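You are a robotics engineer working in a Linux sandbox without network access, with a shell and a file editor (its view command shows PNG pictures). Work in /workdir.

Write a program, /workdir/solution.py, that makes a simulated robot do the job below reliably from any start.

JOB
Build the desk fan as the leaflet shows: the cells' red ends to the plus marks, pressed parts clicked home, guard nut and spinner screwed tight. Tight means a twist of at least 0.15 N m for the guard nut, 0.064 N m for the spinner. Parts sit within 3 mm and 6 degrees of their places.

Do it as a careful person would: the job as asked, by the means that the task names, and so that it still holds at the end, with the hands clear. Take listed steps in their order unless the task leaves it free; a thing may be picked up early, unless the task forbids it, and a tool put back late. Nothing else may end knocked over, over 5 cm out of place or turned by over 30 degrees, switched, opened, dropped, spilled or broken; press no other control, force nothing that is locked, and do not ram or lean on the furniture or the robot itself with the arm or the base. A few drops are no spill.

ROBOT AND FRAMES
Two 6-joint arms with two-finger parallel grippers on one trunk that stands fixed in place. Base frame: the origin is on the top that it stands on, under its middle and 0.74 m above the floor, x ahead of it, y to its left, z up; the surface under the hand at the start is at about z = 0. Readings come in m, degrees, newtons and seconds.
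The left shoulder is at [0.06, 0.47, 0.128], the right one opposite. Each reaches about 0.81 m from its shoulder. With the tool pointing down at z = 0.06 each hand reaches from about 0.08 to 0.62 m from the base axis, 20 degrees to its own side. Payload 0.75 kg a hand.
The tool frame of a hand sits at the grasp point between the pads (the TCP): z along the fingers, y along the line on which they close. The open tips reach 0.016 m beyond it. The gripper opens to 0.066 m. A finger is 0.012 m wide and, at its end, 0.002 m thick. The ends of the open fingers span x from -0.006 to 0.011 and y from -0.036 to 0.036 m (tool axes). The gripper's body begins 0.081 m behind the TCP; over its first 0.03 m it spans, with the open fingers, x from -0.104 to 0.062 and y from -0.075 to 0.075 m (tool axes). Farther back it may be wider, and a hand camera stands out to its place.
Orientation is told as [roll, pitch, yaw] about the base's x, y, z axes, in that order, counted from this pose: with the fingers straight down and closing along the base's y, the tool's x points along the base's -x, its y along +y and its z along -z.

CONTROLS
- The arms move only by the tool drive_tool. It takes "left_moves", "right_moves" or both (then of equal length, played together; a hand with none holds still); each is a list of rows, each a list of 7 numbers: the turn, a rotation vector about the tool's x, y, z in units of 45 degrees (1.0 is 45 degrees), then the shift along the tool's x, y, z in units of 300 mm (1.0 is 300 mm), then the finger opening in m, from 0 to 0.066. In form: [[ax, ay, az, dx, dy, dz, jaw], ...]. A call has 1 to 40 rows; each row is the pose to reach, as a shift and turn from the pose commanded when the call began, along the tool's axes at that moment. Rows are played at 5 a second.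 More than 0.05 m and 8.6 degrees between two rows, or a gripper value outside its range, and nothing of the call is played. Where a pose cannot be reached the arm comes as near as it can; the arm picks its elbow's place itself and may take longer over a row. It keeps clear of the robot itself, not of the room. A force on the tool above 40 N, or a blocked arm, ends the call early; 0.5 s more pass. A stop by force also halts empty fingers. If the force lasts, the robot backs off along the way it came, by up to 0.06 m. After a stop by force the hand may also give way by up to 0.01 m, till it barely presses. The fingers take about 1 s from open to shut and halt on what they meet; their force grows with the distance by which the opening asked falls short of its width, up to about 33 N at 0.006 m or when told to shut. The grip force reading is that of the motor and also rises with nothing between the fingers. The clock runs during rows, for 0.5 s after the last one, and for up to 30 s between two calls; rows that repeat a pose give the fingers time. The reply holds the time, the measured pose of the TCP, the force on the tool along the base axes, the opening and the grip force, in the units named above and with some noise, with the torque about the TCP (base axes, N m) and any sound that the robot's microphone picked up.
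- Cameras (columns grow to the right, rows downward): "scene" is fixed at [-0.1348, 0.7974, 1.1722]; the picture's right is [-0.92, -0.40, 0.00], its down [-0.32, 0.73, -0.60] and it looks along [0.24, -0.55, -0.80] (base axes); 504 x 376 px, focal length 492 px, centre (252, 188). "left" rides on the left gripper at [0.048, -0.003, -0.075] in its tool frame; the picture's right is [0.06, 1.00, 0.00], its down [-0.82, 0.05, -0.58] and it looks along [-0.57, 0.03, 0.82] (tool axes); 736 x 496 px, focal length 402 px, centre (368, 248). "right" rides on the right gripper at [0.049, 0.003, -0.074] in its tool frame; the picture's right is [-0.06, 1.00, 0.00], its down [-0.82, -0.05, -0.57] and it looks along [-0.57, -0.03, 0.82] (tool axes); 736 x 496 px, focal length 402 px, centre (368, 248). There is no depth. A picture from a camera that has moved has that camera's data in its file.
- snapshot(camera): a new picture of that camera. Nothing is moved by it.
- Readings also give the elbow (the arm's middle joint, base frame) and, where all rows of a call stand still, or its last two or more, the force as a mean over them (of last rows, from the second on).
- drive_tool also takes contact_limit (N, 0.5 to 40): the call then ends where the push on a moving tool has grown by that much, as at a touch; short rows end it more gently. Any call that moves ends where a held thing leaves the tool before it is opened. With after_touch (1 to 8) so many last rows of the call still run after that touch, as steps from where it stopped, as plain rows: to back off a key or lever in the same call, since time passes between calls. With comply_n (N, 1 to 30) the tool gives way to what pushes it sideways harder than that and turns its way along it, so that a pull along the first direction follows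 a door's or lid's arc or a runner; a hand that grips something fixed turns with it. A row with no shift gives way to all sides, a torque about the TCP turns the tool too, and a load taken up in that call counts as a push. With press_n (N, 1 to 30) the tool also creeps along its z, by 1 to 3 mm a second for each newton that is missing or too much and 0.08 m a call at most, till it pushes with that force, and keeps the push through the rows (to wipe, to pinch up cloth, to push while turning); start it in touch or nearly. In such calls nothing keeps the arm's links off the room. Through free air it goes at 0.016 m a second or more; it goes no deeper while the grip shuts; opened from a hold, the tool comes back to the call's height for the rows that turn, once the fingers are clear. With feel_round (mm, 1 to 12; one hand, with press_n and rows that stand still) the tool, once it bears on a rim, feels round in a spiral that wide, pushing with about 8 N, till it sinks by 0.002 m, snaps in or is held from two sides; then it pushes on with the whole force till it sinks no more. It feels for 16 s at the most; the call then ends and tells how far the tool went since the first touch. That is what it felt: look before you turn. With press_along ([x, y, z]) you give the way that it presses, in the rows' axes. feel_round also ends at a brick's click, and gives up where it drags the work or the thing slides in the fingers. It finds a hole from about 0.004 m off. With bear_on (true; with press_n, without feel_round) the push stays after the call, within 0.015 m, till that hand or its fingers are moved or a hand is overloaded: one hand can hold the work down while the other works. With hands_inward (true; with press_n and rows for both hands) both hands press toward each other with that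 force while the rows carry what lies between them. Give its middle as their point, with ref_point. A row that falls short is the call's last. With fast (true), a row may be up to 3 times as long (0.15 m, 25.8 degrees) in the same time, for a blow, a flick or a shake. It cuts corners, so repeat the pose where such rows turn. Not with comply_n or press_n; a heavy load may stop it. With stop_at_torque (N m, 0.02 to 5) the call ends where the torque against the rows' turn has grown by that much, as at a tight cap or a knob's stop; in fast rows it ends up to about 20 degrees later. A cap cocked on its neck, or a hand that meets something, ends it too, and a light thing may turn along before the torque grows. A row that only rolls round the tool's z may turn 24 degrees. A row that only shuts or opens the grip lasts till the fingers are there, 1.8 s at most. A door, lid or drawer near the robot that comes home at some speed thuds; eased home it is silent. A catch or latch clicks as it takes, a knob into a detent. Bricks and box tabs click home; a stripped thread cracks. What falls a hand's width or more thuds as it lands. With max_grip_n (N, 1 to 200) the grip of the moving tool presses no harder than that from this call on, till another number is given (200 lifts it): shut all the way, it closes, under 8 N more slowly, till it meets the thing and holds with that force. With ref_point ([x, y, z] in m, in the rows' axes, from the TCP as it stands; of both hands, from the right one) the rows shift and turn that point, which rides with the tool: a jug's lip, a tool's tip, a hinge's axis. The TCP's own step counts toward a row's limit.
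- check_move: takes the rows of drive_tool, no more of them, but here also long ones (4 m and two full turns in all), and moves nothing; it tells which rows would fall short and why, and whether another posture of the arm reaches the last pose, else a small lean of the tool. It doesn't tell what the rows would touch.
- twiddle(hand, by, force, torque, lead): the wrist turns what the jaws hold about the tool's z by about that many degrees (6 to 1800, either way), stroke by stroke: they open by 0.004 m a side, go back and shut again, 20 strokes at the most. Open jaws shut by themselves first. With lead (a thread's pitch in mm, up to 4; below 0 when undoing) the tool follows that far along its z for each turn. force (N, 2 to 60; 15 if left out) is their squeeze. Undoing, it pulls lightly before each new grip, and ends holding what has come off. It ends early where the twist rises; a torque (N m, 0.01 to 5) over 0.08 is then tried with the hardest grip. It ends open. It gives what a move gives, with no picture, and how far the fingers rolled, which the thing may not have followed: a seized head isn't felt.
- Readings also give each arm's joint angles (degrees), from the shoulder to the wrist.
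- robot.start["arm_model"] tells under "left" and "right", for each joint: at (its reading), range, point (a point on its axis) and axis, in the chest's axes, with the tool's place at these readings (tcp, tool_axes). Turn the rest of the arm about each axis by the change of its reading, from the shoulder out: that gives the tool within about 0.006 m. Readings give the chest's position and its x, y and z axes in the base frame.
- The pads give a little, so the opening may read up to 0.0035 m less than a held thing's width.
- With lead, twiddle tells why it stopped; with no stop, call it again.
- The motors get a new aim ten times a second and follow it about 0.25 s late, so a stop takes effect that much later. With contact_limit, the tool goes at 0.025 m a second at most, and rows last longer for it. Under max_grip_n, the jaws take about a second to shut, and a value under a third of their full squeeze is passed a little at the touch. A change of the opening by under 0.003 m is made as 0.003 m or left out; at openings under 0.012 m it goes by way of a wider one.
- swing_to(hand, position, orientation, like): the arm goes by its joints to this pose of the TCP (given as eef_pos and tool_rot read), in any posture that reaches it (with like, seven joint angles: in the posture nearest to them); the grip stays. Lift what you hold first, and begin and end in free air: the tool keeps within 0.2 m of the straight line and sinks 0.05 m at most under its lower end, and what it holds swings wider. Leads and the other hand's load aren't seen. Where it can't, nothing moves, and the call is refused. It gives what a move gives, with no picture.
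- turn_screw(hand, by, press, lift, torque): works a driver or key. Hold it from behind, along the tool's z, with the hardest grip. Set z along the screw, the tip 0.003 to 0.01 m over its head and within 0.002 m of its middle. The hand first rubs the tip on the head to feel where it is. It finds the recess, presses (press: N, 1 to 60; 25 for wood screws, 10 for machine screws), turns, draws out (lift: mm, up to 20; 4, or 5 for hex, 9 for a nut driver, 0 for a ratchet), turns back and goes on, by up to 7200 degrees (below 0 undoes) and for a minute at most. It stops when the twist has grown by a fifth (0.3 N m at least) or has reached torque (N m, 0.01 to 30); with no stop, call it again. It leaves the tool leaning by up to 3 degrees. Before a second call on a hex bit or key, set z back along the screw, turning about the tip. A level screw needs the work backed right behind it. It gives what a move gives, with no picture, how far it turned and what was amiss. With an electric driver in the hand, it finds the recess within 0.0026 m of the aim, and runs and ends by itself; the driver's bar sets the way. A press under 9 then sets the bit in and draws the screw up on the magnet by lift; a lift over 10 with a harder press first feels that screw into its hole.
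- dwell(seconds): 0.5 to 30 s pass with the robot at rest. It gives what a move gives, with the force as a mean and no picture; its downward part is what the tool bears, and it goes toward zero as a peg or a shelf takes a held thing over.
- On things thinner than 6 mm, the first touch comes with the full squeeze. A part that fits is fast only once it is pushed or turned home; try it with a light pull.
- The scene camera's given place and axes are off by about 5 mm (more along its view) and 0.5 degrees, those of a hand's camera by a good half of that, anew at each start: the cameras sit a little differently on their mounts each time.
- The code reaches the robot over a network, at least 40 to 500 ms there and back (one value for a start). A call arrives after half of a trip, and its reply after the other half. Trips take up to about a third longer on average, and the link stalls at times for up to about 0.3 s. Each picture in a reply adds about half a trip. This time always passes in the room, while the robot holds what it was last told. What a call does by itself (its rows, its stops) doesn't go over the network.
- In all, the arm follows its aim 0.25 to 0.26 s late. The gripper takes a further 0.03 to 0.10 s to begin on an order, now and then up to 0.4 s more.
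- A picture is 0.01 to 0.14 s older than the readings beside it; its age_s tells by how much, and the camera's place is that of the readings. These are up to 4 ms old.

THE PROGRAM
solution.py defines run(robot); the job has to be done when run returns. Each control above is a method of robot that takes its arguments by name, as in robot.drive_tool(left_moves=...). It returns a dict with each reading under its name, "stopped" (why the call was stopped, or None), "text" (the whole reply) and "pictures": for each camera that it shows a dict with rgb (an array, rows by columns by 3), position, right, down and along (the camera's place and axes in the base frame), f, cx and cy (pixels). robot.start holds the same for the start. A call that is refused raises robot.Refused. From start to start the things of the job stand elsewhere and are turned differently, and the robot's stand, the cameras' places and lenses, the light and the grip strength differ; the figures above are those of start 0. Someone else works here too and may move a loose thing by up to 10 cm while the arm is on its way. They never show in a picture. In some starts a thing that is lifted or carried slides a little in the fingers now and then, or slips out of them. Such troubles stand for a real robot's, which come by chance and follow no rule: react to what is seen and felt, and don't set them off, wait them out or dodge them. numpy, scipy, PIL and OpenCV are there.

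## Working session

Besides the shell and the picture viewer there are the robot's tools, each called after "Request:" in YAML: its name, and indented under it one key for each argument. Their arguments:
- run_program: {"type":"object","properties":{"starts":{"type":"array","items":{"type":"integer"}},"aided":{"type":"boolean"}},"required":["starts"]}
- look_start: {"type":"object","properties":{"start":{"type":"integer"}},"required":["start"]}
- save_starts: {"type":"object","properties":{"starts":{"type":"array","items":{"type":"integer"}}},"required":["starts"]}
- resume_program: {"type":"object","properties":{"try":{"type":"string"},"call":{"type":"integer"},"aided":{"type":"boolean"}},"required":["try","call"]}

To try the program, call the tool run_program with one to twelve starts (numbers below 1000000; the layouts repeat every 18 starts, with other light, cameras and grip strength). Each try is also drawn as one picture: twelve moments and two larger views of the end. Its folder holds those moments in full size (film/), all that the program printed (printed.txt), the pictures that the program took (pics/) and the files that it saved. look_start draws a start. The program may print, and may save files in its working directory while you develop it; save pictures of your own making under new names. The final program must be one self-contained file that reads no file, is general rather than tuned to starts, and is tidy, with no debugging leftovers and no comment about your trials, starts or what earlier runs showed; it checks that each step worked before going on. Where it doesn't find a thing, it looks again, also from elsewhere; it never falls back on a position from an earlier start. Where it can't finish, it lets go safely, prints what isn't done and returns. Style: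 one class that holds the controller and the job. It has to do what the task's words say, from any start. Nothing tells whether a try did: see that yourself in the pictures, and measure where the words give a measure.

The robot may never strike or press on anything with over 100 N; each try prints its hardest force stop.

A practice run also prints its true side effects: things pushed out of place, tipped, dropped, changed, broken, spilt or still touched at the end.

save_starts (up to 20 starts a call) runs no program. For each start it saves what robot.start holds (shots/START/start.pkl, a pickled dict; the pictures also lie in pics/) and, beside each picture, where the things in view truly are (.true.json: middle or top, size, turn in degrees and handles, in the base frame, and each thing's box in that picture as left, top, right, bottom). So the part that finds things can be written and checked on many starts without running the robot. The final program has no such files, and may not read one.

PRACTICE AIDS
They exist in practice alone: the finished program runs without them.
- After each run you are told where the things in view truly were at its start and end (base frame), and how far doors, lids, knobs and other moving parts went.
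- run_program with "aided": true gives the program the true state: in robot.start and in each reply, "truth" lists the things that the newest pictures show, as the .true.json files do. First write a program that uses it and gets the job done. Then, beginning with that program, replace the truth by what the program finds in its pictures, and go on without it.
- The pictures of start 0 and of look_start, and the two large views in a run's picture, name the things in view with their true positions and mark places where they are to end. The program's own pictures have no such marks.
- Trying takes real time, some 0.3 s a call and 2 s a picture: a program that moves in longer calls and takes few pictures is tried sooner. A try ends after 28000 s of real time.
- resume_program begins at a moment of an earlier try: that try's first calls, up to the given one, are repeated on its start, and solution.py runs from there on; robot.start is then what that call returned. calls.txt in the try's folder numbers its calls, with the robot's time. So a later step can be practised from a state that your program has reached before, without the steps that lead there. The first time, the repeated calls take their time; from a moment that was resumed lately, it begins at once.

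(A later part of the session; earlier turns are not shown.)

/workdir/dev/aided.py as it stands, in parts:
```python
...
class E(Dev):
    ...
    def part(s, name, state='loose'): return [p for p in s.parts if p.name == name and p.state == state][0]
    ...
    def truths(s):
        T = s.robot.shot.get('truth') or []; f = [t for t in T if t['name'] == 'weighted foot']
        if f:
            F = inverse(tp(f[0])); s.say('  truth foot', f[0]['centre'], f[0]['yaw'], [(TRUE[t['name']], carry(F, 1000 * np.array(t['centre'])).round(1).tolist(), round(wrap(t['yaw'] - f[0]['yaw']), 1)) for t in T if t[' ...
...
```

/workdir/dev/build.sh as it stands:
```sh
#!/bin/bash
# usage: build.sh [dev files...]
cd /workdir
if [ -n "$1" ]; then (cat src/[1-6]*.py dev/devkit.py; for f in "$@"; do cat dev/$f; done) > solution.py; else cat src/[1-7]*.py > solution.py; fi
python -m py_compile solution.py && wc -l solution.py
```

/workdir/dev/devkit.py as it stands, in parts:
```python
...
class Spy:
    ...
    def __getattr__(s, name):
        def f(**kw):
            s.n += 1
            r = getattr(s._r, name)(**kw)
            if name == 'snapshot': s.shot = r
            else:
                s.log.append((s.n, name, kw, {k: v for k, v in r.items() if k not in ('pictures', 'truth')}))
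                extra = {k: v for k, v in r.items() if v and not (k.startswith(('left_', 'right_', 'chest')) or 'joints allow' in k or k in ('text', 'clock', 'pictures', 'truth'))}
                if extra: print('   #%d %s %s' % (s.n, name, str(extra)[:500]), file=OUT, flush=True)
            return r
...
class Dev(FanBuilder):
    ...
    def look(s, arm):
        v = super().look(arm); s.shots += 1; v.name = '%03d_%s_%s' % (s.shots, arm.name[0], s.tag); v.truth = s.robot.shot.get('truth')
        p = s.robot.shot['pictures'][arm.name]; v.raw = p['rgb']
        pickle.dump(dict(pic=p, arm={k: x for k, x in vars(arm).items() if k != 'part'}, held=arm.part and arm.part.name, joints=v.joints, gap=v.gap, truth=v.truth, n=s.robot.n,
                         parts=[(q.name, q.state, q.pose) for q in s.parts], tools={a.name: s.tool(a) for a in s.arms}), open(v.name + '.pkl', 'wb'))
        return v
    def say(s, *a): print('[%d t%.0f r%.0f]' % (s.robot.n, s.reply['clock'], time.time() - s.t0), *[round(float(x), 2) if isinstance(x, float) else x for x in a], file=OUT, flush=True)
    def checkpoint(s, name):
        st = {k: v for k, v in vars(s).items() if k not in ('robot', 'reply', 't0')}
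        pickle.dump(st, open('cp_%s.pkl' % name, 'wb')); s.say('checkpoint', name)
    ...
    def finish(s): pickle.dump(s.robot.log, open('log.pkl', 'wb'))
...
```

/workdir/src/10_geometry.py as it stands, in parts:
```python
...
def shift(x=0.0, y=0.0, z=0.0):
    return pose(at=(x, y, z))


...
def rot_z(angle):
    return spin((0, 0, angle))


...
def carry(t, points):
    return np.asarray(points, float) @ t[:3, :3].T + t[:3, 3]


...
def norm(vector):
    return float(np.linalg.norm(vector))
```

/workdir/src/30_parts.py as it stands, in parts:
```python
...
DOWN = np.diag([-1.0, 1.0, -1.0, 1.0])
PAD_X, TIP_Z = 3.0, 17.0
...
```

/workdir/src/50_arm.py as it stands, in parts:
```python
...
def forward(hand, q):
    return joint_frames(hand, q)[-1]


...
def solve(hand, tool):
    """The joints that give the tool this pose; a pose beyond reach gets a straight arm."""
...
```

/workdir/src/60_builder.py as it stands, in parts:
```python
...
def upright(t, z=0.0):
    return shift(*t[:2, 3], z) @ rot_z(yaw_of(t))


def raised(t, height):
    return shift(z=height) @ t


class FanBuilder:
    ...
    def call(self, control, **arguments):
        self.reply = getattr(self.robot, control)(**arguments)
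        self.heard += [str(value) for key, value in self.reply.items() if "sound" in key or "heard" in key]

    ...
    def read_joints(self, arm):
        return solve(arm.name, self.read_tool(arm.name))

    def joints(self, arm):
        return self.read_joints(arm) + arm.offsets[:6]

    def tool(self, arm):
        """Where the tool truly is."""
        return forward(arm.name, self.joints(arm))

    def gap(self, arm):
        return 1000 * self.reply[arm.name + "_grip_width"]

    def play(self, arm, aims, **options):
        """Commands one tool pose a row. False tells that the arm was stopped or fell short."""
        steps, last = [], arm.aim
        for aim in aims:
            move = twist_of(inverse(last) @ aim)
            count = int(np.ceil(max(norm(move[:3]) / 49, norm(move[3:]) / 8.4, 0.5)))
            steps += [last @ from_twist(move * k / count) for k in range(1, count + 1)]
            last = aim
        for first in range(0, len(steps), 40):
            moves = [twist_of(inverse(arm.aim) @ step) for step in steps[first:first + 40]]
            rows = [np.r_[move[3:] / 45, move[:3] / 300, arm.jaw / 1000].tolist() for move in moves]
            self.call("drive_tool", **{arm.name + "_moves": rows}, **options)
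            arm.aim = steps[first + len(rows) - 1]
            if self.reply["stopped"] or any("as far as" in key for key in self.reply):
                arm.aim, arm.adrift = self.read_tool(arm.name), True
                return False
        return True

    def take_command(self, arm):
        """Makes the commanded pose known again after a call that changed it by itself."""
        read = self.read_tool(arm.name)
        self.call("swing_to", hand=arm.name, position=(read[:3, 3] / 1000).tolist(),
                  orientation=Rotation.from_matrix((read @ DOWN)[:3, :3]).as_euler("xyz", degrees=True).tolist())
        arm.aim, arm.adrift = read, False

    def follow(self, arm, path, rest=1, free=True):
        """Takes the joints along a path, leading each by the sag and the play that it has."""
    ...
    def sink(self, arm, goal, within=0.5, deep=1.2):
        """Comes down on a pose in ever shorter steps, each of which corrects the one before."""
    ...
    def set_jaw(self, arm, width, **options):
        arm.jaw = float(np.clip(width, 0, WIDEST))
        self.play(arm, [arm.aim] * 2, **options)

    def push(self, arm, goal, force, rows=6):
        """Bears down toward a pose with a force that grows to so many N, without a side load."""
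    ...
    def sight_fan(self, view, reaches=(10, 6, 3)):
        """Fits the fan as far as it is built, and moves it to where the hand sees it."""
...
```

Request:
resume_program:
  try: "009_start2"
  call: 198
  aided: true

```text
start 2: the program ran to its end; ended at 401 s after 38 calls; force stops 1, the hardest at 40 N; side effects: none; picture: runs/011_start2/film.png
truly, at the start (base frame, m): weighted foot middle [0.243, 0.025, 0.017], turned 66.0 degrees; back guard middle [0.415, 0.205, 0.022], turned -90.0 degrees; three-blade propeller middle [0.542, 0.433, 0.01], turned 103.0 degrees; front guard middle [0.398, -0.169, 0.021], turned -87.0 degrees; long cell middle [0.21, 0.385, 0.009], turned 10.0 degrees; long cell middle [0.341, 0.364, 0.009], turned 178.0 degrees; battery lid middle [0.125, 0.17, 0.009], turned 4.0 degrees; speed knob middle [0.445, 0.352, 0.007], turned -139.0 degrees; yoke middle [0.426, 0.071, 0.029], turned 157.0 degrees; motor pod middle [0.338, -0.326, 0.044], turned 0.0 degrees; guard nut middle [0.392, -0.402, 0.006], turned 171.0 degrees; spinner middle [0.529, -0.3, 0.008], turned 127.0 degrees; centre cap middle [0.523, -0.403, 0.005], turned 89.0 degrees; long cell rest middle [0.275, 0.155, 0.004], turned -90.0 degrees; desk fan leaflet middle [0.589, 0.02, 0.133], turned -90.0 degrees; yoke rest middle [0.275, -0.115, 0.006], turned -90.0 degrees
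truly, at the end (base frame, m): weighted foot middle [0.214, 0.04, 0.017], turned -176.0 degrees; back guard middle [0.216, 0.008, 0.114], turned -176.0 degrees; three-blade propeller middle [0.542, 0.433, 0.01], turned 103.0 degrees; front guard middle [0.398, -0.169, 0.021], turned -87.0 degrees; long cell middle [0.21, 0.385, 0.009], turned 10.0 degrees; long cell middle [0.341, 0.364, 0.009], turned 178.0 degrees; battery lid middle [0.125, 0.17, 0.009], turned 4.0 degrees; speed knob middle [0.445, 0.352, 0.007], turned -139.0 degrees; yoke middle [0.216, 0.007, 0.05], turned -176.0 degrees; motor pod middle [0.216, 0.007, 0.092], turned 4.0 degrees; guard nut middle [0.216, 0.007, 0.107], turned 79.0 degrees; spinner middle [0.529, -0.3, 0.008], turned 127.0 degrees; rim clip middle [0.269, -0.21, 0.007], turned -166.0 degrees; rim clip middle [0.2, -0.215, 0.007], turned -107.0 degrees; centre cap middle [0.523, -0.403, 0.005], turned 89.0 degrees; long cell rest middle [0.275, 0.155, 0.004], turned -90.0 degrees
```

```bash
cd /workdir; cut -c1-330 runs/011_start2/dev.txt | tail -75; tail -3 runs/011_start2/calls.txt | cut -c1-200
```

```text
[1 t317 r1] --- nut right 58.0
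[4 t327 r7] pick far nut share 0.54 outline 0.54 n 248 [ 1.96 -0.24  0.97]
[6 t329 r9] pick near nut share 0.50 outline 0.49 n 274 [-0.12  0.14 -1.2 ]
[11 t336 r15] gap 36.0 33.2 miss [ 0.28  0.32 -0.66 -0.08 -0.01 -0.42] moved [ 0.55 -0.29  0.99 -0.1  -0.    0.01]
[13 t338 r18] held 0.84 232 [ 0.59 -0.13 -1.62  0.51 -2.99  0.19] gap 36.0 [0.0, -0.2, -9.1]
[15 t344 r24]   held 0.79 228 [-0.42  0.01  1.52  0.01  0.51 -0.12]
[15 t344 r25]   fan foot 0.91/197 back guard 0.96/350 yoke 0.76/156 pod 0.84/185 [ 0.53 -0.21  0.    0.    0.   -0.25]
[21 t352 r34]   held 0.74 227 [ 0.05  0.06  0.21  0.02 -0.03 -0.04]
[21 t352 r34]   fan foot 0.90/261 back guard 0.91/350 yoke 0.76/159 pod 0.84/196 [ 0.31 -0.11  0.    0.    0.   -0.01]
[22 t353 r35] lined up off [ 0.36  0.37 14.45] [0.15 0.05 0.13] F [23.7  0.9  2.9] gap 35.7
[23 t354 r36] in 11 off [-0.42  0.22 10.45] [ 0.15  0.06 -0.1 ] F [22.8 -0.4  1.7] gap 35.7
[24 t355 r38] in 9 off [-0.65  0.08  9.92] [-0.07  0.13 -0.1 ] F [5.6 0.1 7.2] gap 35.7
[25 t356 r39] in 7 off [0.06 0.07 8.52] [-0.04 -0.06 -0.22] F [5.8 0.4 5.6] gap 35.7
[26 t357 r40] in 5 off [ 0.16 -0.01  7.46] [ 0.27 -0.12 -0.43] F [ 1.5 -0.4  4.8] gap 35.7
[27 t358 r42] in 3 off [0.13 0.26 6.45] [ 0.15 -0.03 -0.33] F [ 7.4 -0.7 11.7] gap 35.7
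[28 t360 r44] push off [-0.09  0.3   6.44] [ 0.16 -0.04 -0.23] F [ 0.5 -0.   9.1] gap 35.7
[28 t360 r44] checkpoint nut_on
   #29 drive_tool {'stopped': 'stopped in row 3 (left hand): the force on the tool passed its limit at 40 N (the readings are from after the stop) (hand on the other arm); the commanded pose is now the measured one', 'left hand out of reach, approached as far as the arm can': 'row 2 (row 2: the arm would meet the other arm; shor
   #31 twiddle {'stopped': 'the arm has no room for the strokes', 'stops so far': '1, the hardest at 40 N', 'fingers rolled': 163.0, 'strokes': 5}
[31 t395 r76] twiddle off [-6.67 -1.49  4.93] [  -3.27    2.89 -174.64] F [3.8 1.1 1.6] gap 37.1
[31 t395 r76]  [ 72.41  32.3   64.03  -0.73  84.51 166.08]
[32 t395 r77]   truth foot [0.214, 0.04, 0.017] -176.0 [('back guard', [0.2, 32.1, 114.0], 0.0), ('yoke', [0.3, 33.1, 50.0], 0.0), ('pod', [0.3, 33.1, 92.0], -180.0), ('nut', [0.2, 32.1, 107.0], -105.0)]
   #33 swing_to {'stops so far': '1, the hardest at 40 N'}
   #34 drive_tool {'stops so far': '1, the hardest at 40 N'}
   #35 drive_tool {'stops so far': '1, the hardest at 40 N'}
   #36 drive_tool {'stops so far': '1, the hardest at 40 N'}
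[37 t401 r82]   after foot 0.86/152 back guard 0.80/350 yoke 0.53/146 pod 0.78/199 nut 0.42/204 rel [ 0.01 -0.17 -0.07 -0.03 -0.49 -0.09]
[38 t401 r83]   truth foot [0.214, 0.04, 0.017] -176.0 [('back guard', [0.2, 32.1, 114.0], 0.0), ('yoke', [0.3, 33.1, 50.0], 0.0), ('pod', [0.3, 33.1, 92.0], -180.0), ('nut', [0.3, 33.1, 107.0], -105.0)]
[38 t401 r83] checkpoint nut1
234 400.9 s drive_tool
235 401.0 s snapshot
236 401.3 s snapshot
```

```bash
cd /workdir; sed -i "s/or k in ('text', 'clock', 'pictures', 'truth'))/or k in ('text', 'clock', 'pictures', 'truth', 'stops so far'))/" dev/devkit.py
cat >> dev/aided.py <<'E'
    def roll(s, arm, by, down=0, step=20, rest=1, **opt):
        q = solve(arm.name, arm.aim); q1 = solve(arm.name, raised(arm.aim, -down)); q1[5] = q[5] + by
        n = int(np.ceil(abs(by) / step)); start = arm.aim
        aims = [forward(arm.name, q + (q1 - q) * k / n) for k in range(1, n + 1)]
        return s.play(arm, aims + aims[-1:] * rest, **opt)
    def wrist(s, arm, goal, what):
        t = s.tool(arm); A = rot_z(-s.joints(arm)[0])[:3, :3]
        s.say(what, 'tool', A @ (carry(t, (0, 0, TIP_Z)) - goal[:3, 3]), 'e', solve(arm.name, arm.aim) - s.read_joints(arm), 'roll %.1f' % s.read_joints(arm)[5], 'M', s.reply[arm.name + '_moment'][2], 'F', np.round(A @ s.reply[arm.name + '_ft_force'], 1), 'gap', s.gap(arm), s.reply[arm.name + '_finger_force'])
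E
cat > dev/e3.py <<'E'
def run(robot):
    s = E(robot, '011_start2/cp_nut_on')
    try:
        arm = s.arms[1]; part = arm.part; goal = upright(part.parent.pose, 94.6)
        s.wrist(arm, goal, 'start')
        s.set_jaw(arm, 44); s.wrist(arm, goal, 'open'); s.look(arm); s.truths()
        for k in range(6):
            s.roll(arm, -140 - s.read_joints(arm)[5], step=8); s.wrist(arm, goal, 'back')
            s.set_jaw(arm, 0, max_grip_n=12); s.play(arm, [arm.aim] * 3); s.wrist(arm, goal, 'shut')
            for j in range(4):
                s.roll(arm, 70, 70 / 360 * 1.5, step=8, rest=2); s.wrist(arm, goal, 'turn')
            s.set_jaw(arm, 44); s.look(arm); s.truths(); s.checkpoint('stroke%d' % k)
    finally: s.finish()
E
dev/build.sh aided.py e3.py
```

```text
1320 solution.py
```

Request:
resume_program:
  try: "011_start2"
  call: 226
  aided: true

```text
start 2: the program ran to its end; ended at 501 s after 57 calls; force stops 0; side effects: df back is still touched; picture: runs/012_start2/film.png
truly, at the start (base frame, m): weighted foot middle [0.243, 0.025, 0.017], turned 66.0 degrees; back guard middle [0.415, 0.205, 0.022], turned -90.0 degrees; three-blade propeller middle [0.542, 0.433, 0.01], turned 103.0 degrees; front guard middle [0.398, -0.169, 0.021], turned -87.0 degrees; long cell middle [0.21, 0.385, 0.009], turned 10.0 degrees; long cell middle [0.341, 0.364, 0.009], turned 178.0 degrees; battery lid middle [0.125, 0.17, 0.009], turned 4.0 degrees; speed knob middle [0.445, 0.352, 0.007], turned -139.0 degrees; yoke middle [0.426, 0.071, 0.029], turned 157.0 degrees; motor pod middle [0.338, -0.326, 0.044], turned 0.0 degrees; guard nut middle [0.392, -0.402, 0.006], turned 171.0 degrees; spinner middle [0.529, -0.3, 0.008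], turned 127.0 degrees; centre cap middle [0.523, -0.403, 0.005], turned 89.0 degrees; long cell rest middle [0.275, 0.155, 0.004], turned -90.0 degrees; desk fan leaflet middle [0.589, 0.02, 0.133], turned -90.0 degrees; yoke rest middle [0.275, -0.115, 0.006], turned -90.0 degrees
truly, at the end (base frame, m): weighted foot middle [0.217, 0.044, 0.017], turned 162.0 degrees; back guard middle [0.207, 0.013, 0.115], turned 162.0 degrees; three-blade propeller middle [0.542, 0.433, 0.01], turned 103.0 degrees; front guard middle [0.398, -0.169, 0.021], turned -87.0 degrees; long cell middle [0.21, 0.385, 0.009], turned 10.0 degrees; long cell middle [0.341, 0.364, 0.009], turned 178.0 degrees; battery lid middle [0.125, 0.17, 0.009], turned 4.0 degrees; speed knob middle [0.445, 0.352, 0.007], turned -139.0 degrees; yoke middle [0.206, 0.012, 0.05], turned 162.0 degrees; motor pod middle [0.206, 0.012, 0.092], turned -18.0 degrees; guard nut middle [0.206, 0.012, 0.102], turned 9.0 degrees; spinner middle [0.529, -0.3, 0.008], turned 127.0 degrees; centre cap middle [0.523, -0.403, 0.005], turned 89.0 degrees; yoke rest middle [0.275, -0.115, 0.006], turned -90.0 degrees; long cell rest middle [0.275, 0.155, 0.004], turned -90.0 degrees; desk fan leaflet middle [0.589, 0.02, 0.133], turned -90.0 degrees
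```

```bash
cd /workdir; cut -c1-250 runs/012_start2/dev.txt | sed "s/('back guard.*'nut'/nut/" | tail -75
```

```text
[1 t361 r1] start tool [-0.39 -0.18  9.32] e [ 0.01 -0.08  0.37  0.2   0.3  -0.  ] roll -7.5 M -0.03 F [-1.5 -0.2  6.7] gap 36.0 32.9
[2 t363 r3] open tool [-0.36 -0.31  9.31] e [-0.01 -0.08  0.36  0.3   0.31 -0.04] roll -7.5 M 0.0 F [-1.2 -0.1  0.6] gap 43.7 0.1
[3 t363 r4]   truth foot [0.216, 0.045, 0.017] -180.0 [nut, [0.0, 33.0, 108.0], 61.0)]
[4 t367 r7] back tool [-3.79 -0.38  3.6 ] e [ 0.03 -0.49 -0.04  0.21 -0.08 -0.4 ] roll -139.6 M -0.05 F [ 0.8 -0.6  2.3] gap 43.7 0.0
[6 t370 r11] shut tool [-3.36  2.2   3.27] e [-0.05 -0.57  0.02 -0.29 -0.03 -0.12] roll -139.9 M -0.01 F [-7.  -0.4  0. ] gap 37.4 9.6
[7 t373 r14] turn tool [-1.53  2.75  3.21] e [-0.17 -0.53  0.01 -0.15  0.47  0.35] roll -70.4 M 0.07 F [2.1 0.4 2.2] gap 37.4 10.3
[8 t376 r18] turn tool [-1.93 -1.52  2.18] e [ 0.18 -0.58 -0.04  0.16  0.43  0.36] roll -0.4 M 0.0 F [14.  -0.8  8.2] gap 37.4 9.7
[9 t378 r22] turn tool [-4.1  -4.51  1.68] e [ 0.42 -0.62 -0.02  0.39 -0.17  0.35] roll 69.6 M 0.05 F [-14.2  -2.4   0. ] gap 37.4 9.7
[10 t381 r25] turn tool [-6.18 -2.83  1.15] e [ 0.29 -0.74  0.12  0.25 -0.86  0.19] roll 139.8 M 0.07 F [-6.2 -1.5  5.2] gap 37.4 9.7
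[12 t382 r27]   truth foot [0.219, 0.04, 0.017] 176.0 [nut, [-0.3, 33.1, 107.0], 144.0)]
[12 t382 r27] checkpoint stroke0
[13 t390 r34] back tool [-4.22 -1.23  0.41] e [ 0.12 -0.7  -0.08  0.23 -0.12 -0.4 ] roll -139.5 M -0.02 F [ 4.5 -0.   4.2] gap 44.4 0.0
[15 t393 r38] shut tool [-4.29 -1.84  0.19] e [ 0.09 -0.73 -0.07  0.45 -0.14 -0.16] roll -139.8 M -0.01 F [-1.8 -0.4  3.6] gap 36.4 9.9
[16 t396 r43] turn tool [-4.57 -0.59 -0.08] e [ 0.04 -0.76 -0.02  0.25 -0.26  0.33] roll -70.2 M 0.12 F [-20.6  -1.    0.7] gap 36.4 9.3
[17 t399 r47] turn tool [-4.11 -1.34 -0.4 ] e [ 0.07 -0.75 -0.05  0.36 -0.12  0.16] roll -0.1 M 0.07 F [-6.  -0.7  0.2] gap 36.0 10.4
[18 t402 r51] turn tool [-4.79 -2.21  0.03] e [ 0.25 -0.74  0.07  0.18 -0.44  0.62] roll 69.5 M 0.16 F [-10.1  -1.5  -0.4] gap 36.4 10.1
[19 t405 r54] turn tool [-5.08 -1.36  0.13] e [ 0.14 -0.68  0.05  0.21 -0.49  0.36] roll 139.7 M 0.09 F [ 6.2 -0.6 10.2] gap 36.0 10.3
[21 t406 r56]   truth foot [0.219, 0.04, 0.017] 176.0 [nut, [-0.3, 33.1, 106.0], -138.0)]
[21 t406 r56] checkpoint stroke1
[22 t414 r64] back tool [-3.4  -1.87  0.08] e [ 0.17 -0.56 -0.15  0.27  0.17 -0.41] roll -139.3 M -0.03 F [ 2.2 -0.4  3.5] gap 44.1 0.2
[24 t417 r67] shut tool [-3.63 -2.88 -0.11] e [ 0.28 -0.62 -0.09  0.29  0.04  0.09] roll -139.9 M 0.0 F [-7.  -1.7  1.4] gap 36.7 9.4
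[25 t420 r70] turn tool [-4.7  -0.65 -0.09] e [ 0.06 -0.51 -0.22  0.22 -0.1   0.3 ] roll -70.1 M 0.08 F [ 5.6 -0.8  7.3] gap 36.4 9.6
[26 t422 r75] turn tool [-4.57 -1.37 -0.5 ] e [ 0.12 -0.51 -0.24  0.27 -0.05  0.57] roll -0.3 M 0.05 F [-4.2 -1.2  1.6] gap 36.0 10.2
[27 t425 r78] turn tool [-4.72 -2.01 -0.28] e [ 0.2  -0.62  0.04  0.24 -0.4   0.62] roll 69.6 M 0.14 F [-8.3 -1.6  2.9] gap 36.4 9.9
[28 t428 r81] turn tool [-4.96 -1.27  0.1 ] e [ 0.09 -0.5  -0.04  0.3  -0.39  0.35] roll 139.9 M 0.06 F [-4.  -0.4  4.1] gap 36.0 9.8
[30 t429 r83]   truth foot [0.219, 0.04, 0.017] 175.0 [nut, [0.1, 33.1, 105.0], -47.0)]
[30 t429 r83] checkpoint stroke2
[31 t438 r90] back tool [-3.88 -2.12 -0.01] e [ 0.19 -0.52 -0.01  0.29 -0.13 -0.15] roll -140.0 M -0.05 F [-2.7  0.2  2. ] gap 44.1 0.1
[33 t440 r93] shut tool [-4.02 -2.35 -0.2 ] e [ 0.25 -0.55  0.01  0.23 -0.18  0.02] roll -140.1 M 0.06 F [-4.1 -1.9  4.1] gap 37.1 10.2
[34 t444 r97] turn tool [-5.29 -2.52 -0.1 ] e [ 0.24 -0.43 -0.14  0.29 -0.37  0.52] roll -70.6 M 0.04 F [ 6.7 -0.3 11.8] gap 36.7 9.6
[35 t446 r100] turn tool [-3.64 -1.36 -0.48] e [ 0.2  -0.52  0.    0.06 -0.08  0.32] roll -0.4 M 0.04 F [ 9.6 -1.3  9.4] gap 36.4 9.7
[36 t449 r104] turn tool [-4.72 -2.13 -0.39] e [ 0.24 -0.41 -0.11  0.18 -0.25  0.71] roll 69.2 M 0.18 F [-2.8 -1.4  7.8] gap 36.4 9.7
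[37 t452 r109] turn tool [-4.77 -1.3  -0.19] e [ 0.15 -0.36 -0.1   0.17 -0.29  0.56] roll 139.3 M 0.07 F [10.6 -1.1 13.9] gap 36.0 9.6
[39 t454 r111]   truth foot [0.219, 0.04, 0.017] 175.0 [nut, [0.1, 33.1, 104.0], 43.0)]
[39 t454 r111] checkpoint stroke3
[40 t462 r120] back tool [-2.85 -3.81 -0.03] e [ 0.43 -0.32 -0.13  0.17  0.25 -0.5 ] roll -139.3 M -0.08 F [ 5.9 -1.1  6.4] gap 44.1 0.0
[42 t464 r123] shut tool [-3.29 -2.58 -0.22] e [ 0.29 -0.33 -0.15  0.19  0.16  0.06] roll -139.9 M -0.01 F [ 9.9 -0.7 10.2] gap 36.7 10.1
[43 t467 r129] turn tool [-3.48  3.55 -0.17] e [-0.23 -0.21 -0.28 -0.21  0.25  0.41] roll -70.2 M 0.11 F [1.3 1.9 6.1] gap 36.4 9.9
[44 t470 r133] turn tool [-2.29 -2.63 -0.34] e [ 0.26 -0.36 -0.    0.26  0.25  0.24] roll -0.0 M 0.06 F [-3.  -1.6  1.6] gap 36.0 9.8
[45 t473 r137] turn tool [-5.5  -5.7  -0.43] e [ 0.53 -0.28 -0.12  0.44 -0.47  1.47] roll 68.7 M 0.34 F [ 8.7 -2.8 13.1] gap 36.7 11.2
[46 t476 r141] turn tool [-6.79 -1.46  0.02] e [ 0.18 -0.11 -0.26  0.15 -0.66  0.6 ] roll 139.6 M 0.11 F [-6.9 -1.4  8.4] gap 36.4 9.5
[48 t477 r143]   truth foot [0.22, 0.038, 0.017] 172.0 [nut, [-0.5, 32.2, 103.0], 105.0)]
[48 t477 r143] checkpoint stroke4
[49 t485 r150] back tool [-3.23 -6.04 -0.18] e [ 0.53 -0.23 -0.09  0.53  0.09 -0.52] roll -139.5 M -0.05 F [-3.4 -2.9  4.2] gap 44.1 0.0
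[51 t488 r153] shut tool [-3.33 -4.11 -0.34] e [ 0.4  -0.27 -0.06  0.33  0.03  0.09] roll -140.1 M -0.01 F [-6.8 -1.1  3.9] gap 36.0 10.4
[52 t491 r157] turn tool [-3.91  5.57 -0.24] e [-0.39 -0.21 -0.09 -0.38 -0.1   0.51] roll -70.6 M 0.0 F [ 0.7  1.4 10.1] gap 36.4 12.4
[53 t494 r161] turn tool [-2.   -2.45 -0.25] e [ 0.24 -0.29  0.11  0.26  0.19  0.56] roll -0.6 M 0.07 F [-13.3  -1.5   0.5] gap 36.0 12.7
[54 t497 r165] turn tool [-5.54 -7.78  0.44] e [ 0.69 -0.14  0.04  0.63 -0.7   1.14] roll 68.8 M 0.3 F [-8.9 -4.7  8.3] gap 36.4 12.6
[55 t500 r170] turn tool [-6.35  6.69 -0.01] e [-0.51 -0.01 -0.22 -0.41 -0.61  0.71] roll 139.2 M 0.16 F [-18.1   2.4   4.1] gap 36.4 12.1
[57 t501 r173]   truth foot [0.217, 0.044, 0.017] 162.0 [nut, [0.6, 33.8, 102.0], -153.0)]
[57 t501 r173] checkpoint stroke5
```

```bash
cd /workdir
python - <<'E'
p='src/60_builder.py'; s=open(p).read()
s=s.replace("""        steps, last = [], arm.aim
""","""        steps, last, longer = [], arm.aim, 3 if options.get("fast") else 1
""").replace("norm(move[3:]) / 8.4, 0.5)))","norm(move[3:]) / 8.4, 0.5) / longer))")
open(p,'w').write(s)
E
cat > dev/e3.py <<'E'
def run(robot):
    s = E(robot, '011_start2/cp_nut_on')
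    try:
        arm = s.arms[1]; part = arm.part; goal = upright(part.parent.pose, 94.6)
        def at(h, roll):
            t = raised(goal, h + 5) @ DOWN @ shift(z=-TIP_Z)
            return t @ rot_z(roll - solve(arm.name, t)[5])
        s.push(arm, s.tool(arm), 0, 3); s.set_jaw(arm, 44); s.wrist(arm, goal, 'open'); h = 7.9
        for k in range(8):
            s.roll(arm, -140 - s.read_joints(arm)[5], step=22, fast=True); s.wrist(arm, goal, 'back')
            s.sink(arm, at(h, -140)); s.wrist(arm, goal, 'centred')
            s.set_jaw(arm, 0, max_grip_n=6); s.play(arm, [arm.aim] * 3); s.wrist(arm, goal, 'shut')
            if k < 6:
                s.roll(arm, 280, 280 / 360 * 1.5, step=22, rest=2, fast=True); s.wrist(arm, goal, 'turn'); h -= 280 / 360 * 1.5
            else:
                s.checkpoint('stroke%d' % k)
                for j in range(8):
                    s.roll(arm, 35, 35 / 360 * 1.5, step=8, rest=2); s.wrist(arm, goal, 'turn')
                h = 0
            s.set_jaw(arm, 44); s.look(arm); s.truths()
        s.checkpoint('seated')
    finally: s.finish()
E
dev/build.sh aided.py e3.py
```

```text
1329 solution.py
```

Request:
resume_program:
  try: "011_start2"
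  call: 226
  aided: true

```text
start 2: the program ran to its end; ended at 516 s after 97 calls; force stops 0; side effects: df nut is still touched; picture: runs/013_start2/film.png
truly, at the start (base frame, m): weighted foot middle [0.243, 0.025, 0.017], turned 66.0 degrees; back guard middle [0.415, 0.205, 0.022], turned -90.0 degrees; three-blade propeller middle [0.542, 0.433, 0.01], turned 103.0 degrees; front guard middle [0.398, -0.169, 0.021], turned -87.0 degrees; long cell middle [0.21, 0.385, 0.009], turned 10.0 degrees; long cell middle [0.341, 0.364, 0.009], turned 178.0 degrees; battery lid middle [0.125, 0.17, 0.009], turned 4.0 degrees; speed knob middle [0.445, 0.352, 0.007], turned -139.0 degrees; yoke middle [0.426, 0.071, 0.029], turned 157.0 degrees; motor pod middle [0.338, -0.326, 0.044], turned 0.0 degrees; guard nut middle [0.392, -0.402, 0.006], turned 171.0 degrees; spinner middle [0.529, -0.3, 0.008], turned 127.0 degrees; centre cap middle [0.523, -0.403, 0.005], turned 89.0 degrees; long cell rest middle [0.275, 0.155, 0.004], turned -90.0 degrees; desk fan leaflet middle [0.589, 0.02, 0.133], turned -90.0 degrees; yoke rest middle [0.275, -0.115, 0.006], turned -90.0 degrees
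truly, at the end (base frame, m): weighted foot middle [0.21, 0.053, 0.017], turned 171.0 degrees; back guard middle [0.205, 0.02, 0.114], turned 171.0 degrees; three-blade propeller middle [0.542, 0.433, 0.01], turned 103.0 degrees; front guard middle [0.398, -0.169, 0.021], turned -87.0 degrees; long cell middle [0.21, 0.385, 0.009], turned 10.0 degrees; long cell middle [0.341, 0.364, 0.009], turned 178.0 degrees; battery lid middle [0.125, 0.17, 0.009], turned 4.0 degrees; speed knob middle [0.445, 0.352, 0.007], turned -139.0 degrees; yoke middle [0.205, 0.02, 0.05], turned 171.0 degrees; motor pod middle [0.205, 0.02, 0.092], turned -9.0 degrees; guard nut middle [0.205, 0.02, 0.101], turned -133.0 degrees; spinner middle [0.529, -0.3, 0.008], turned 127.0 degrees; rim clip middle [0.269, -0.21, 0.007], turned -166.0 degrees; rim clip middle [0.2, -0.215, 0.007], turned -107.0 degrees; centre cap middle [0.523, -0.403, 0.005], turned 89.0 degrees; yoke rest middle [0.275, -0.115, 0.006], turned -90.0 degrees
```

```bash
cd /workdir; cut -c1-250 runs/013_start2/dev.txt | sed "s/('back guard.*'nut'/nut/" | grep -v shut | tail -75
```

```text
[3 t364 r5] open tool [-1.17  0.11  9.03] e [-0.02 -0.48  0.23  0.1  -0.06  0.12] roll -7.5 M -0.01 F [-2.4 -0.4  3.1] gap 43.7 0.2
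[4 t366 r6] back tool [-2.67  0.44  7.16] e [-0.06 -0.63  0.12  0.12 -0.31 -0.54] roll -139.3 M -0.02 F [-14.    0.2  -2. ] gap 43.7 0.1
[10 t373 r11] centred tool [ 0.1   0.   12.78] e [-0.32 -0.54  0.36  0.46 -0.64 -0.07] roll -139.5 M -0.03 F [0.5 0.2 4.5] gap 43.7 0.1
[13 t380 r20] turn tool [ 0.1   0.06 10.16] e [-0.08 -0.51  0.03 -0.11 -0.26  0.44] roll 140.0 M 0.06 F [3.  1.7 7.2] gap 37.4 6.6
[15 t382 r22]   truth foot [0.216, 0.045, 0.017] -180.0 [nut, [0.0, 33.0, 107.0], 145.0)]
[16 t385 r24] back tool [ 0.08 -0.96  8.13] e [-0.06 -0.57 -0.24  0.1   0.05 -0.39] roll -139.6 M -0.04 F [-4.9 -0.7  0. ] gap 44.4 0.0
[18 t388 r26] centred tool [ 0.32 -0.02 11.89] e [ 0.1  -2.62  0.08  0.01 -0.3   0.35] roll -139.5 M 0.0 F [23.8  0.3  2.1] gap 44.4 0.1
[21 t394 r33] turn tool [-0.07  0.22 11.96] e [ 0.02 -2.44 -0.    0.14 -0.32  0.27] roll 140.6 M 0.02 F [16.2  0.   1.3] gap 37.1 5.1
[23 t395 r35]   truth foot [0.216, 0.045, 0.017] 180.0 [nut, [0.0, 33.0, 106.0], -135.0)]
[24 t399 r37] back tool [ 0.22  0.86 12.77] e [ 0.01 -2.32 -0.05 -0.02 -0.19 -0.21] roll -139.5 M -0.05 F [14.3  0.4  0.3] gap 44.1 0.1
[31 t407 r42] centred tool [ 0.18 -1.05  8.22] e [-0.02 -0.46  0.04  0.11 -0.26 -0.1 ] roll -139.7 M -0.04 F [-0.3  1.5  3.9] gap 44.1 0.1
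[34 t414 r50] turn tool [0.58 0.8  5.96] e [-0.14 -0.56 -0.   -0.11 -0.09  0.63] roll 139.6 M 0.02 F [ 1.9 -0.   7.4] gap 36.4 7.6
[36 t415 r51]   truth foot [0.216, 0.045, 0.017] 180.0 [nut, [0.0, 33.0, 105.0], -52.0)]
[37 t418 r53] back tool [ 0.34 -0.57  3.64] e [-0.05 -0.66 -0.27  0.05  0.17 -0.13] roll -139.4 M -0.03 F [7.1 0.4 4.4] gap 44.4 0.0
[44 t427 r59] centred tool [0.01 0.25 9.21] e [-0.1  -0.48  0.25  0.06  0.18  0.37] roll -139.6 M 0.04 F [-0.9  0.   3. ] gap 44.4 0.1
[47 t433 r67] turn tool [-0.42 -0.14  6.65] e [-0.   -0.6   0.19 -0.07  0.15  0.4 ] roll 140.3 M 0.08 F [4.6 1.3 6.1] gap 36.4 5.5
[49 t434 r69]   truth foot [0.216, 0.044, 0.017] 180.0 [nut, [0.0, 33.0, 104.0], 35.0)]
[50 t438 r71] back tool [-1.67 -0.55  5.04] e [-0.03 -0.66 -0.01  0.11  0.07 -0.33] roll -139.6 M -0.03 F [-2.6  0.3  0.2] gap 44.4 0.1
[52 t440 r72] centred tool [-0.3   0.2   7.79] e [-0.22 -2.63 -0.15  0.2  -0.15 -0.21] roll -139.5 M -0.01 F [22.9  1.4  2.5] gap 44.4 0.0
[55 t447 r78] turn tool [-0.57 -0.09  8.14] e [-0.04 -2.53 -0.05 -0.15 -0.34  0.74] roll 139.5 M 0.05 F [13.1  1.   0. ] gap 37.4 8.2
[57 t448 r80]   truth foot [0.216, 0.044, 0.017] 180.0 [nut, [0.0, 33.0, 103.0], 117.0)]
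[58 t451 r81] back tool [-0.53 -0.76  8.31] e [-0.02 -2.38 -0.25 -0.03 -0.11 -0.42] roll -139.4 M -0.02 F [ 0.3  0.2 -4.7] gap 44.4 0.0
[64 t458 r85] centred tool [0.22 0.18 7.41] e [ 0.14 -2.77  0.55 -0.39 -0.6   0.57] roll -139.7 M -0.01 F [21.5  0.5  3. ] gap 44.4 0.1
[67 t465 r92] turn tool [-0.63 -0.22  5.15] e [ 0.02 -2.54 -0.05 -0.01 -0.14  0.61] roll 140.3 M 0.07 F [14.7  0.5  0.7] gap 37.1 7.3
[69 t466 r93]   truth foot [0.217, 0.043, 0.017] -180.0 [nut, [0.0, 33.0, 102.0], -164.0)]
[70 t470 r95] back tool [-0.16 -0.21  6.13] e [ 0.01 -2.42 -0.07  0.02 -0.01 -0.22] roll -139.6 M -0.05 F [18.1  0.8  1.1] gap 44.1 0.0
[70 t470 r95] centred tool [-0.16 -0.21  6.13] e [ 0.01 -2.42 -0.07  0.02 -0.01 -0.22] roll -139.6 M -0.05 F [18.1  0.8  1.1] gap 44.1 0.0
[72 t472 r99] checkpoint stroke6
[73 t474 r102] turn tool [-1.15 -1.85  6.63] e [ 0.19 -2.32 -0.11  0.04 -0.24  0.59] roll -105.4 M 0.09 F [ 2.9 -0.1  0. ] gap 36.4 3.9
[74 t476 r105] turn tool [-1.53 -1.76  6.63] e [ 0.15 -2.3  -0.11  0.1  -0.34  0.48] roll -70.3 M 0.06 F [ 2.3 -0.2  0.2] gap 36.4 3.6
[75 t478 r108] turn tool [-1.92 -1.45  6.73] e [ 0.15 -2.17 -0.29  0.02 -0.25  0.66] roll -35.5 M 0.11 F [-10.5  -1.6  -2.3] gap 36.4 3.8
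[76 t480 r111] turn tool [-1.95 -1.29  7.01] e [ 0.09 -2.05 -0.4   0.11 -0.14  0.35] roll -0.1 M 0.07 F [ 3.9 -0.5  0. ] gap 36.4 3.7
[77 t482 r114] turn tool [-1.83 -0.93  7.41] e [ 0.07 -2.   -0.39  0.08 -0.12  0.22] roll 35.0 M 0.07 F [-2.5  0.  -0.6] gap 36.4 3.7
[78 t484 r117] turn tool [-1.7  -0.68  7.51] e [ 0.04 -2.02 -0.31  0.07 -0.18  0.54] roll 69.7 M 0.05 F [ 2.1  1.  -0.5] gap 36.4 3.4
[79 t486 r120] turn tool [-1.4  -0.62  7.6 ] e [ 0.01 -2.03 -0.24  0.13 -0.18  0.33] roll 104.9 M 0.03 F [ 8.1 -0.4  0.6] gap 36.4 3.8
[80 t488 r123] turn tool [-1.2  -0.91  7.68] e [ 0.   -2.01 -0.24  0.23 -0.13  0.39] roll 139.8 M 0.06 F [ 8.5 -0.3 -0.7] gap 36.4 4.1
[82 t490 r124]   truth foot [0.217, 0.043, 0.017] -180.0 [nut, [0.0, 33.0, 101.0], -80.0)]
[83 t493 r126] back tool [-1.03 -0.61  9.1 ] e [ 0.03 -1.92 -0.11  0.06 -0.24 -0.18] roll -139.7 M -0.03 F [-2.4  0.2 -3.2] gap 44.4 0.0
[85 t496 r126] centred tool [ 0.42 -0.16  5.77] e [ 0.13 -0.44 -0.4   0.08  0.06 -0.29] roll -139.4 M 0.0 F [-18.6  -0.8  -2.7] gap 44.4 0.0
[87 t498 r130] checkpoint stroke7
[88 t500 r133] turn tool [-0.3  -4.64  5.34] e [ 0.45 -0.62 -0.15  0.53 -0.39  0.7 ] roll -105.4 M 0.12 F [-0.3 -2.2  5.3] gap 36.4 4.3
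[89 t502 r136] turn tool [-1.52 -3.03  5.09] e [ 0.36 -0.67 -0.09  0.31 -0.77  0.27] roll -70.0 M 0.09 F [-11.2  -2.6   1.9] gap 36.7 4.5
[90 t504 r139] turn tool [-1.57 -1.55  4.8 ] e [ 0.23 -0.67 -0.11  0.22 -0.76  0.35] roll -35.0 M 0.04 F [-1.6 -0.1  5.4] gap 36.7 4.5
[91 t506 r142] turn tool [-1.28 -1.36  4.6 ] e [ 0.23 -0.64 -0.18  0.17 -0.61  0.62] roll -0.3 M 0.02 F [-0.5 -1.5  4.8] gap 36.4 4.1
[92 t508 r145] turn tool [-0.74 -1.68  4.07] e [ 0.2  -0.64 -0.24  0.32 -0.39  0.14] roll 35.2 M 0.04 F [-4.8 -1.8  1.9] gap 36.4 3.4
[93 t510 r148] turn tool [-0.94 -2.14  3.88] e [ 0.25 -0.72 -0.13  0.32 -0.57  0.31] roll 70.0 M 0.05 F [-3.5 -1.5  6.1] gap 36.7 4.9
[94 t512 r150] turn tool [-1.02 -0.09  3.72] e [ 0.15 -0.7  -0.15  0.03 -0.56  0.87] roll 104.4 M 0.2 F [-5.7 -1.4  2.8] gap 37.4 7.4
[95 t514 r153] turn tool [-1.22  7.21  3.41] e [-0.43 -0.75 -0.1  -0.54 -0.67  0.86] roll 139.5 M 0.19 F [-20.1   1.2   0.4] gap 37.1 5.1
[97 t516 r155]   truth foot [0.21, 0.053, 0.017] 171.0 [nut, [-0.2, 33.4, 101.0], 56.0)]
[97 t516 r155] checkpoint seated
```

```bash
cd /workdir
cat > dev/e3.py <<'E'
def run(robot):
    s = E(robot, '013_start2/cp_stroke7')
    try:
        arm = s.arms[1]; part = arm.part; goal = upright(part.parent.pose, 94.6)
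        def at(h, roll):
            t = raised(goal, h + 5) @ DOWN @ shift(z=-TIP_Z)
            return t @ rot_z(roll - solve(arm.name, t)[5])
        def hold():
            arm.heading[:] = 0; s.follow(arm, [s.joints(arm)], free=False)
        s.set_jaw(arm, 44, max_grip_n=200); hold(); s.wrist(arm, goal, 'open')
        s.roll(arm, 139, step=22, fast=True); s.wrist(arm, goal, 'back')
        s.sink(arm, at(0.5, 0)); hold(); s.wrist(arm, goal, 'centred'); s.checkpoint('ready')
        for k in range(2):
            s.call('twiddle', hand=arm.name, by=720, lead=1.25, torque=0.2); s.wrist(arm, goal, 'twiddle'); s.say(s.reply['text'][:700]); s.look(arm); s.truths()
        s.checkpoint('twiddled')
        arm.jaw = 44; s.take_command(arm)
        F = s.sight_fan(s.look(arm))
        for f in F: f.part.pose = f.pose
        goal = upright(part.parent.pose, 94.6)
        s.sink(arm, at(0, s.read_joints(arm)[5])); hold(); s.set_jaw(arm, 0); s.play(arm, [arm.aim] * 3); s.wrist(arm, goal, 'shut')
        for k in range(12):
            s.roll(arm, -0.7 if k < 8 else -5, rest=4); s.wrist(arm, goal, 'undo')
        s.look(arm); s.truths()
    finally: s.finish()
E
dev/build.sh aided.py e3.py
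```

```text
1331 solution.py
```

Request:
resume_program:
  try: "013_start2"
  call: 313
  aided: true

```text
start 2: the program ran to its end; ended at 622 s after 34 calls; force stops 0; side effects: df nut is still touched; picture: runs/014_start2/film.png
truly, at the start (base frame, m): weighted foot middle [0.243, 0.025, 0.017], turned 66.0 degrees; back guard middle [0.415, 0.205, 0.022], turned -90.0 degrees; three-blade propeller middle [0.542, 0.433, 0.01], turned 103.0 degrees; front guard middle [0.398, -0.169, 0.021], turned -87.0 degrees; long cell middle [0.21, 0.385, 0.009], turned 10.0 degrees; long cell middle [0.341, 0.364, 0.009], turned 178.0 degrees; battery lid middle [0.125, 0.17, 0.009], turned 4.0 degrees; speed knob middle [0.445, 0.352, 0.007], turned -139.0 degrees; yoke middle [0.426, 0.071, 0.029], turned 157.0 degrees; motor pod middle [0.338, -0.326, 0.044], turned 0.0 degrees; guard nut middle [0.392, -0.402, 0.006], turned 171.0 degrees; spinner middle [0.529, -0.3, 0.008], turned 127.0 degrees; centre cap middle [0.523, -0.403, 0.005], turned 89.0 degrees; long cell rest middle [0.275, 0.155, 0.004], turned -90.0 degrees; desk fan leaflet middle [0.589, 0.02, 0.133], turned -90.0 degrees; yoke rest middle [0.275, -0.115, 0.006], turned -90.0 degrees
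truly, at the end (base frame, m): weighted foot middle [0.217, 0.041, 0.017], turned 177.0 degrees; back guard middle [0.216, 0.008, 0.114], turned 176.0 degrees; three-blade propeller middle [0.542, 0.433, 0.01], turned 103.0 degrees; front guard middle [0.398, -0.169, 0.021], turned -87.0 degrees; long cell middle [0.21, 0.385, 0.009], turned 10.0 degrees; long cell middle [0.341, 0.364, 0.009], turned 178.0 degrees; battery lid middle [0.125, 0.17, 0.009], turned 4.0 degrees; speed knob middle [0.445, 0.352, 0.007], turned -139.0 degrees; yoke middle [0.216, 0.008, 0.05], turned 177.0 degrees; motor pod middle [0.216, 0.008, 0.092], turned -3.0 degrees; guard nut middle [0.216, 0.008, 0.101], turned -45.0 degrees; spinner middle [0.529, -0.3, 0.008], turned 127.0 degrees; rim clip middle [0.2, -0.215, 0.007], turned -107.0 degrees; centre cap middle [0.523, -0.403, 0.005], turned 89.0 degrees; yoke rest middle [0.275, -0.115, 0.006], turned -90.0 degrees; long cell rest middle [0.275, 0.155, 0.004], turned -90.0 degrees
```

```bash
cd /workdir; cut -c1-300 runs/014_start2/dev.txt | sed "s/('back guard.*'nut'/nut/" | grep -v "^left\|^right\|^chest" | tail -75
```

```text
[3 t502 r6] open tool [ 0.8  -0.52  5.8 ] e [ 0.01 -1.49 -0.03 -0.08 -0.18  0.1 ] roll -139.8 M 0.05 F [-2.6 -0.1 -2.4] gap 43.7 0.0
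[4 t504 r7] back tool [ 1.06 -0.92  5.87] e [-0.   -1.39 -0.19  0.06  0.06  0.27] roll -0.9 M 0.05 F [-4.6  0.6 -2.1] gap 43.7 0.1
[9 t510 r13] centred tool [0.3  0.4  5.56] e [-0.05 -1.66 -0.13 -0.03 -0.08 -0.02] roll 0.6 M -0.03 F [14.6  0.8  2.2] gap 43.7 0.1
[9 t510 r13] checkpoint ready
   #10 twiddle {'stopped': 'the force on the tool changed by as much as was asked; the commanded pose is now the measured one', 'fingers rolled': 172.0, 'strokes': 4}
[10 t565 r74] twiddle tool [-3.02  1.74 23.33] e [ -0.05  -1.07   2.27  -0.37  -3.71 -96.62] roll 97.2 M 0.06 F [-14.   -0.7  -6.6] gap 65.5 0.0
[10 t565 r74] clock: 564.8
stoppe
[11 t565 r75]   truth foot [0.217, 0.042, 0.017] 178.0 [nut, [-0.2, 33.0, 101.0], 114.0)]
   #12 twiddle {'stopped': 'the arm has no room for the strokes', 'fingers rolled': 54.0, 'strokes': 4}
[12 t595 r110] twiddle tool [-4.29 -0.35 22.73] e [   0.09   -1.14    2.28   -0.15   -4.06 -171.2 ] roll 171.8 M 0.03 F [-2.2 -0.3  0.5] gap 4.2 17.1
[12 t595 r110] clock: 594.8
finger
[13 t595 r111]   truth foot [0.217, 0.041, 0.017] 177.0 [nut, [-0.7, 33.0, 101.0], 113.0)]
[13 t595 r111] checkpoint twiddled
[21 t603 r122] shut tool [-0.26  0.05  5.95] e [-0.03 -1.38 -0.53 -0.01  0.22  0.14] roll 172.0 M 0.02 F [-0.4 -1.   0.7] gap 36.7 32.9
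[22 t605 r125] undo tool [-0.29  0.01  5.94] e [-0.08 -1.44 -0.43  0.1   0.09 -0.52] roll 172.0 M -0.06 F [ 0.2 -0.6 -0.3] gap 36.7 32.6
[23 t606 r128] undo tool [-0.28  0.01  5.94] e [-0.07 -1.42 -0.47  0.09  0.14 -0.51] roll 171.3 M -0.02 F [-8.2 -0.5 -0.2] gap 36.7 33.4
[24 t608 r131] undo tool [-0.4   0.08  5.94] e [-0.08 -1.37 -0.55  0.08  0.2  -0.62] roll 170.7 M -0.07 F [ 5.7 -0.2 -0.2] gap 36.7 33.3
[25 t609 r133] undo tool [-0.42  0.08  5.95] e [-0.08 -1.42 -0.46  0.09  0.09 -0.61] roll 170.0 M -0.1 F [ 2.  -0.5 -0.4] gap 36.7 33.0
[26 t611 r136] undo tool [-0.37 -0.01  5.95] e [-0.06 -1.4  -0.49  0.07  0.14 -0.5 ] roll 169.1 M -0.04 F [-9.7 -0.5 -1.9] gap 36.7 32.7
[27 t613 r139] undo tool [-0.3   0.02  5.95] e [-0.07 -1.48 -0.37  0.08  0.02 -0.5 ] roll 168.4 M -0.03 F [-4.8 -0.1 -0.1] gap 36.7 33.0
[28 t614 r142] undo tool [-0.29  0.02  5.95] e [-0.06 -1.46 -0.4   0.07  0.06 -0.59] roll 167.8 M -0.07 F [-8.5  0.2 -0.8] gap 36.7 32.4
[29 t616 r145] undo tool [-0.34  0.12  5.95] e [-0.08 -1.51 -0.32  0.08 -0.05 -0.71] roll 167.2 M -0.11 F [ 0.9 -0.6 -0.6] gap 36.7 32.6
[30 t617 r149] undo tool [-0.33  0.12  5.95] e [-0.07 -1.49 -0.35  0.06 -0.01 -0.59] roll 162.1 M -0.09 F [ 2.9  0.7 -0.9] gap 36.7 33.2
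[31 t619 r152] undo tool [-0.35  0.22  6.05] e [-0.08 -1.45 -0.39  0.05  0.03 -0.49] roll 157.0 M -0.07 F [-2.1 -0.4 -0.1] gap 36.7 33.2
[32 t621 r156] undo tool [-0.35  0.22  6.05] e [-0.08 -1.43 -0.43  0.05  0.08 -0.49] roll 152.0 M -0.07 F [9.2 0.5 2. ] gap 36.7 32.6
[33 t622 r158] undo tool [-0.14  0.16  6.15] e [-0.1  -1.51 -0.27  0.12 -0.05 -0.61] roll 147.2 M -0.09 F [8.7 0.4 1.5] gap 36.7 32.9
[34 t622 r159]   truth foot [0.217, 0.041, 0.017] 177.0 [nut, [-0.7, 33.0, 101.0], 138.0)]
```

```bash
cd /workdir
cat > dev/e3.py <<'E'
def run(robot):
    s = E(robot, '014_start2/cp_ready')
    try:
        arm = s.arms[1]; part = arm.part; goal = upright(part.parent.pose, 94.6)
        s.roll(arm, -140, step=22, fast=True)
        s.set_jaw(arm, 0); s.play(arm, [arm.aim] * 2); s.wrist(arm, goal, 'shut')
        s.roll(arm, 170, step=22, fast=True, rest=3); s.wrist(arm, goal, 'turn'); s.checkpoint('near')
        for k in range(24):
            s.roll(arm, 4, rest=3); s.wrist(arm, goal, 'turn')
            if k % 4 == 3: s.look(arm); s.truths()
            if s.reply['right_moment'][2] > .4: break
        for k in range(12):
            s.roll(arm, -1.5, rest=3); s.wrist(arm, goal, 'undo')
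        s.look(arm); s.truths()
    finally: s.finish()
E
dev/build.sh aided.py e3.py
```

```text
1322 solution.py
```

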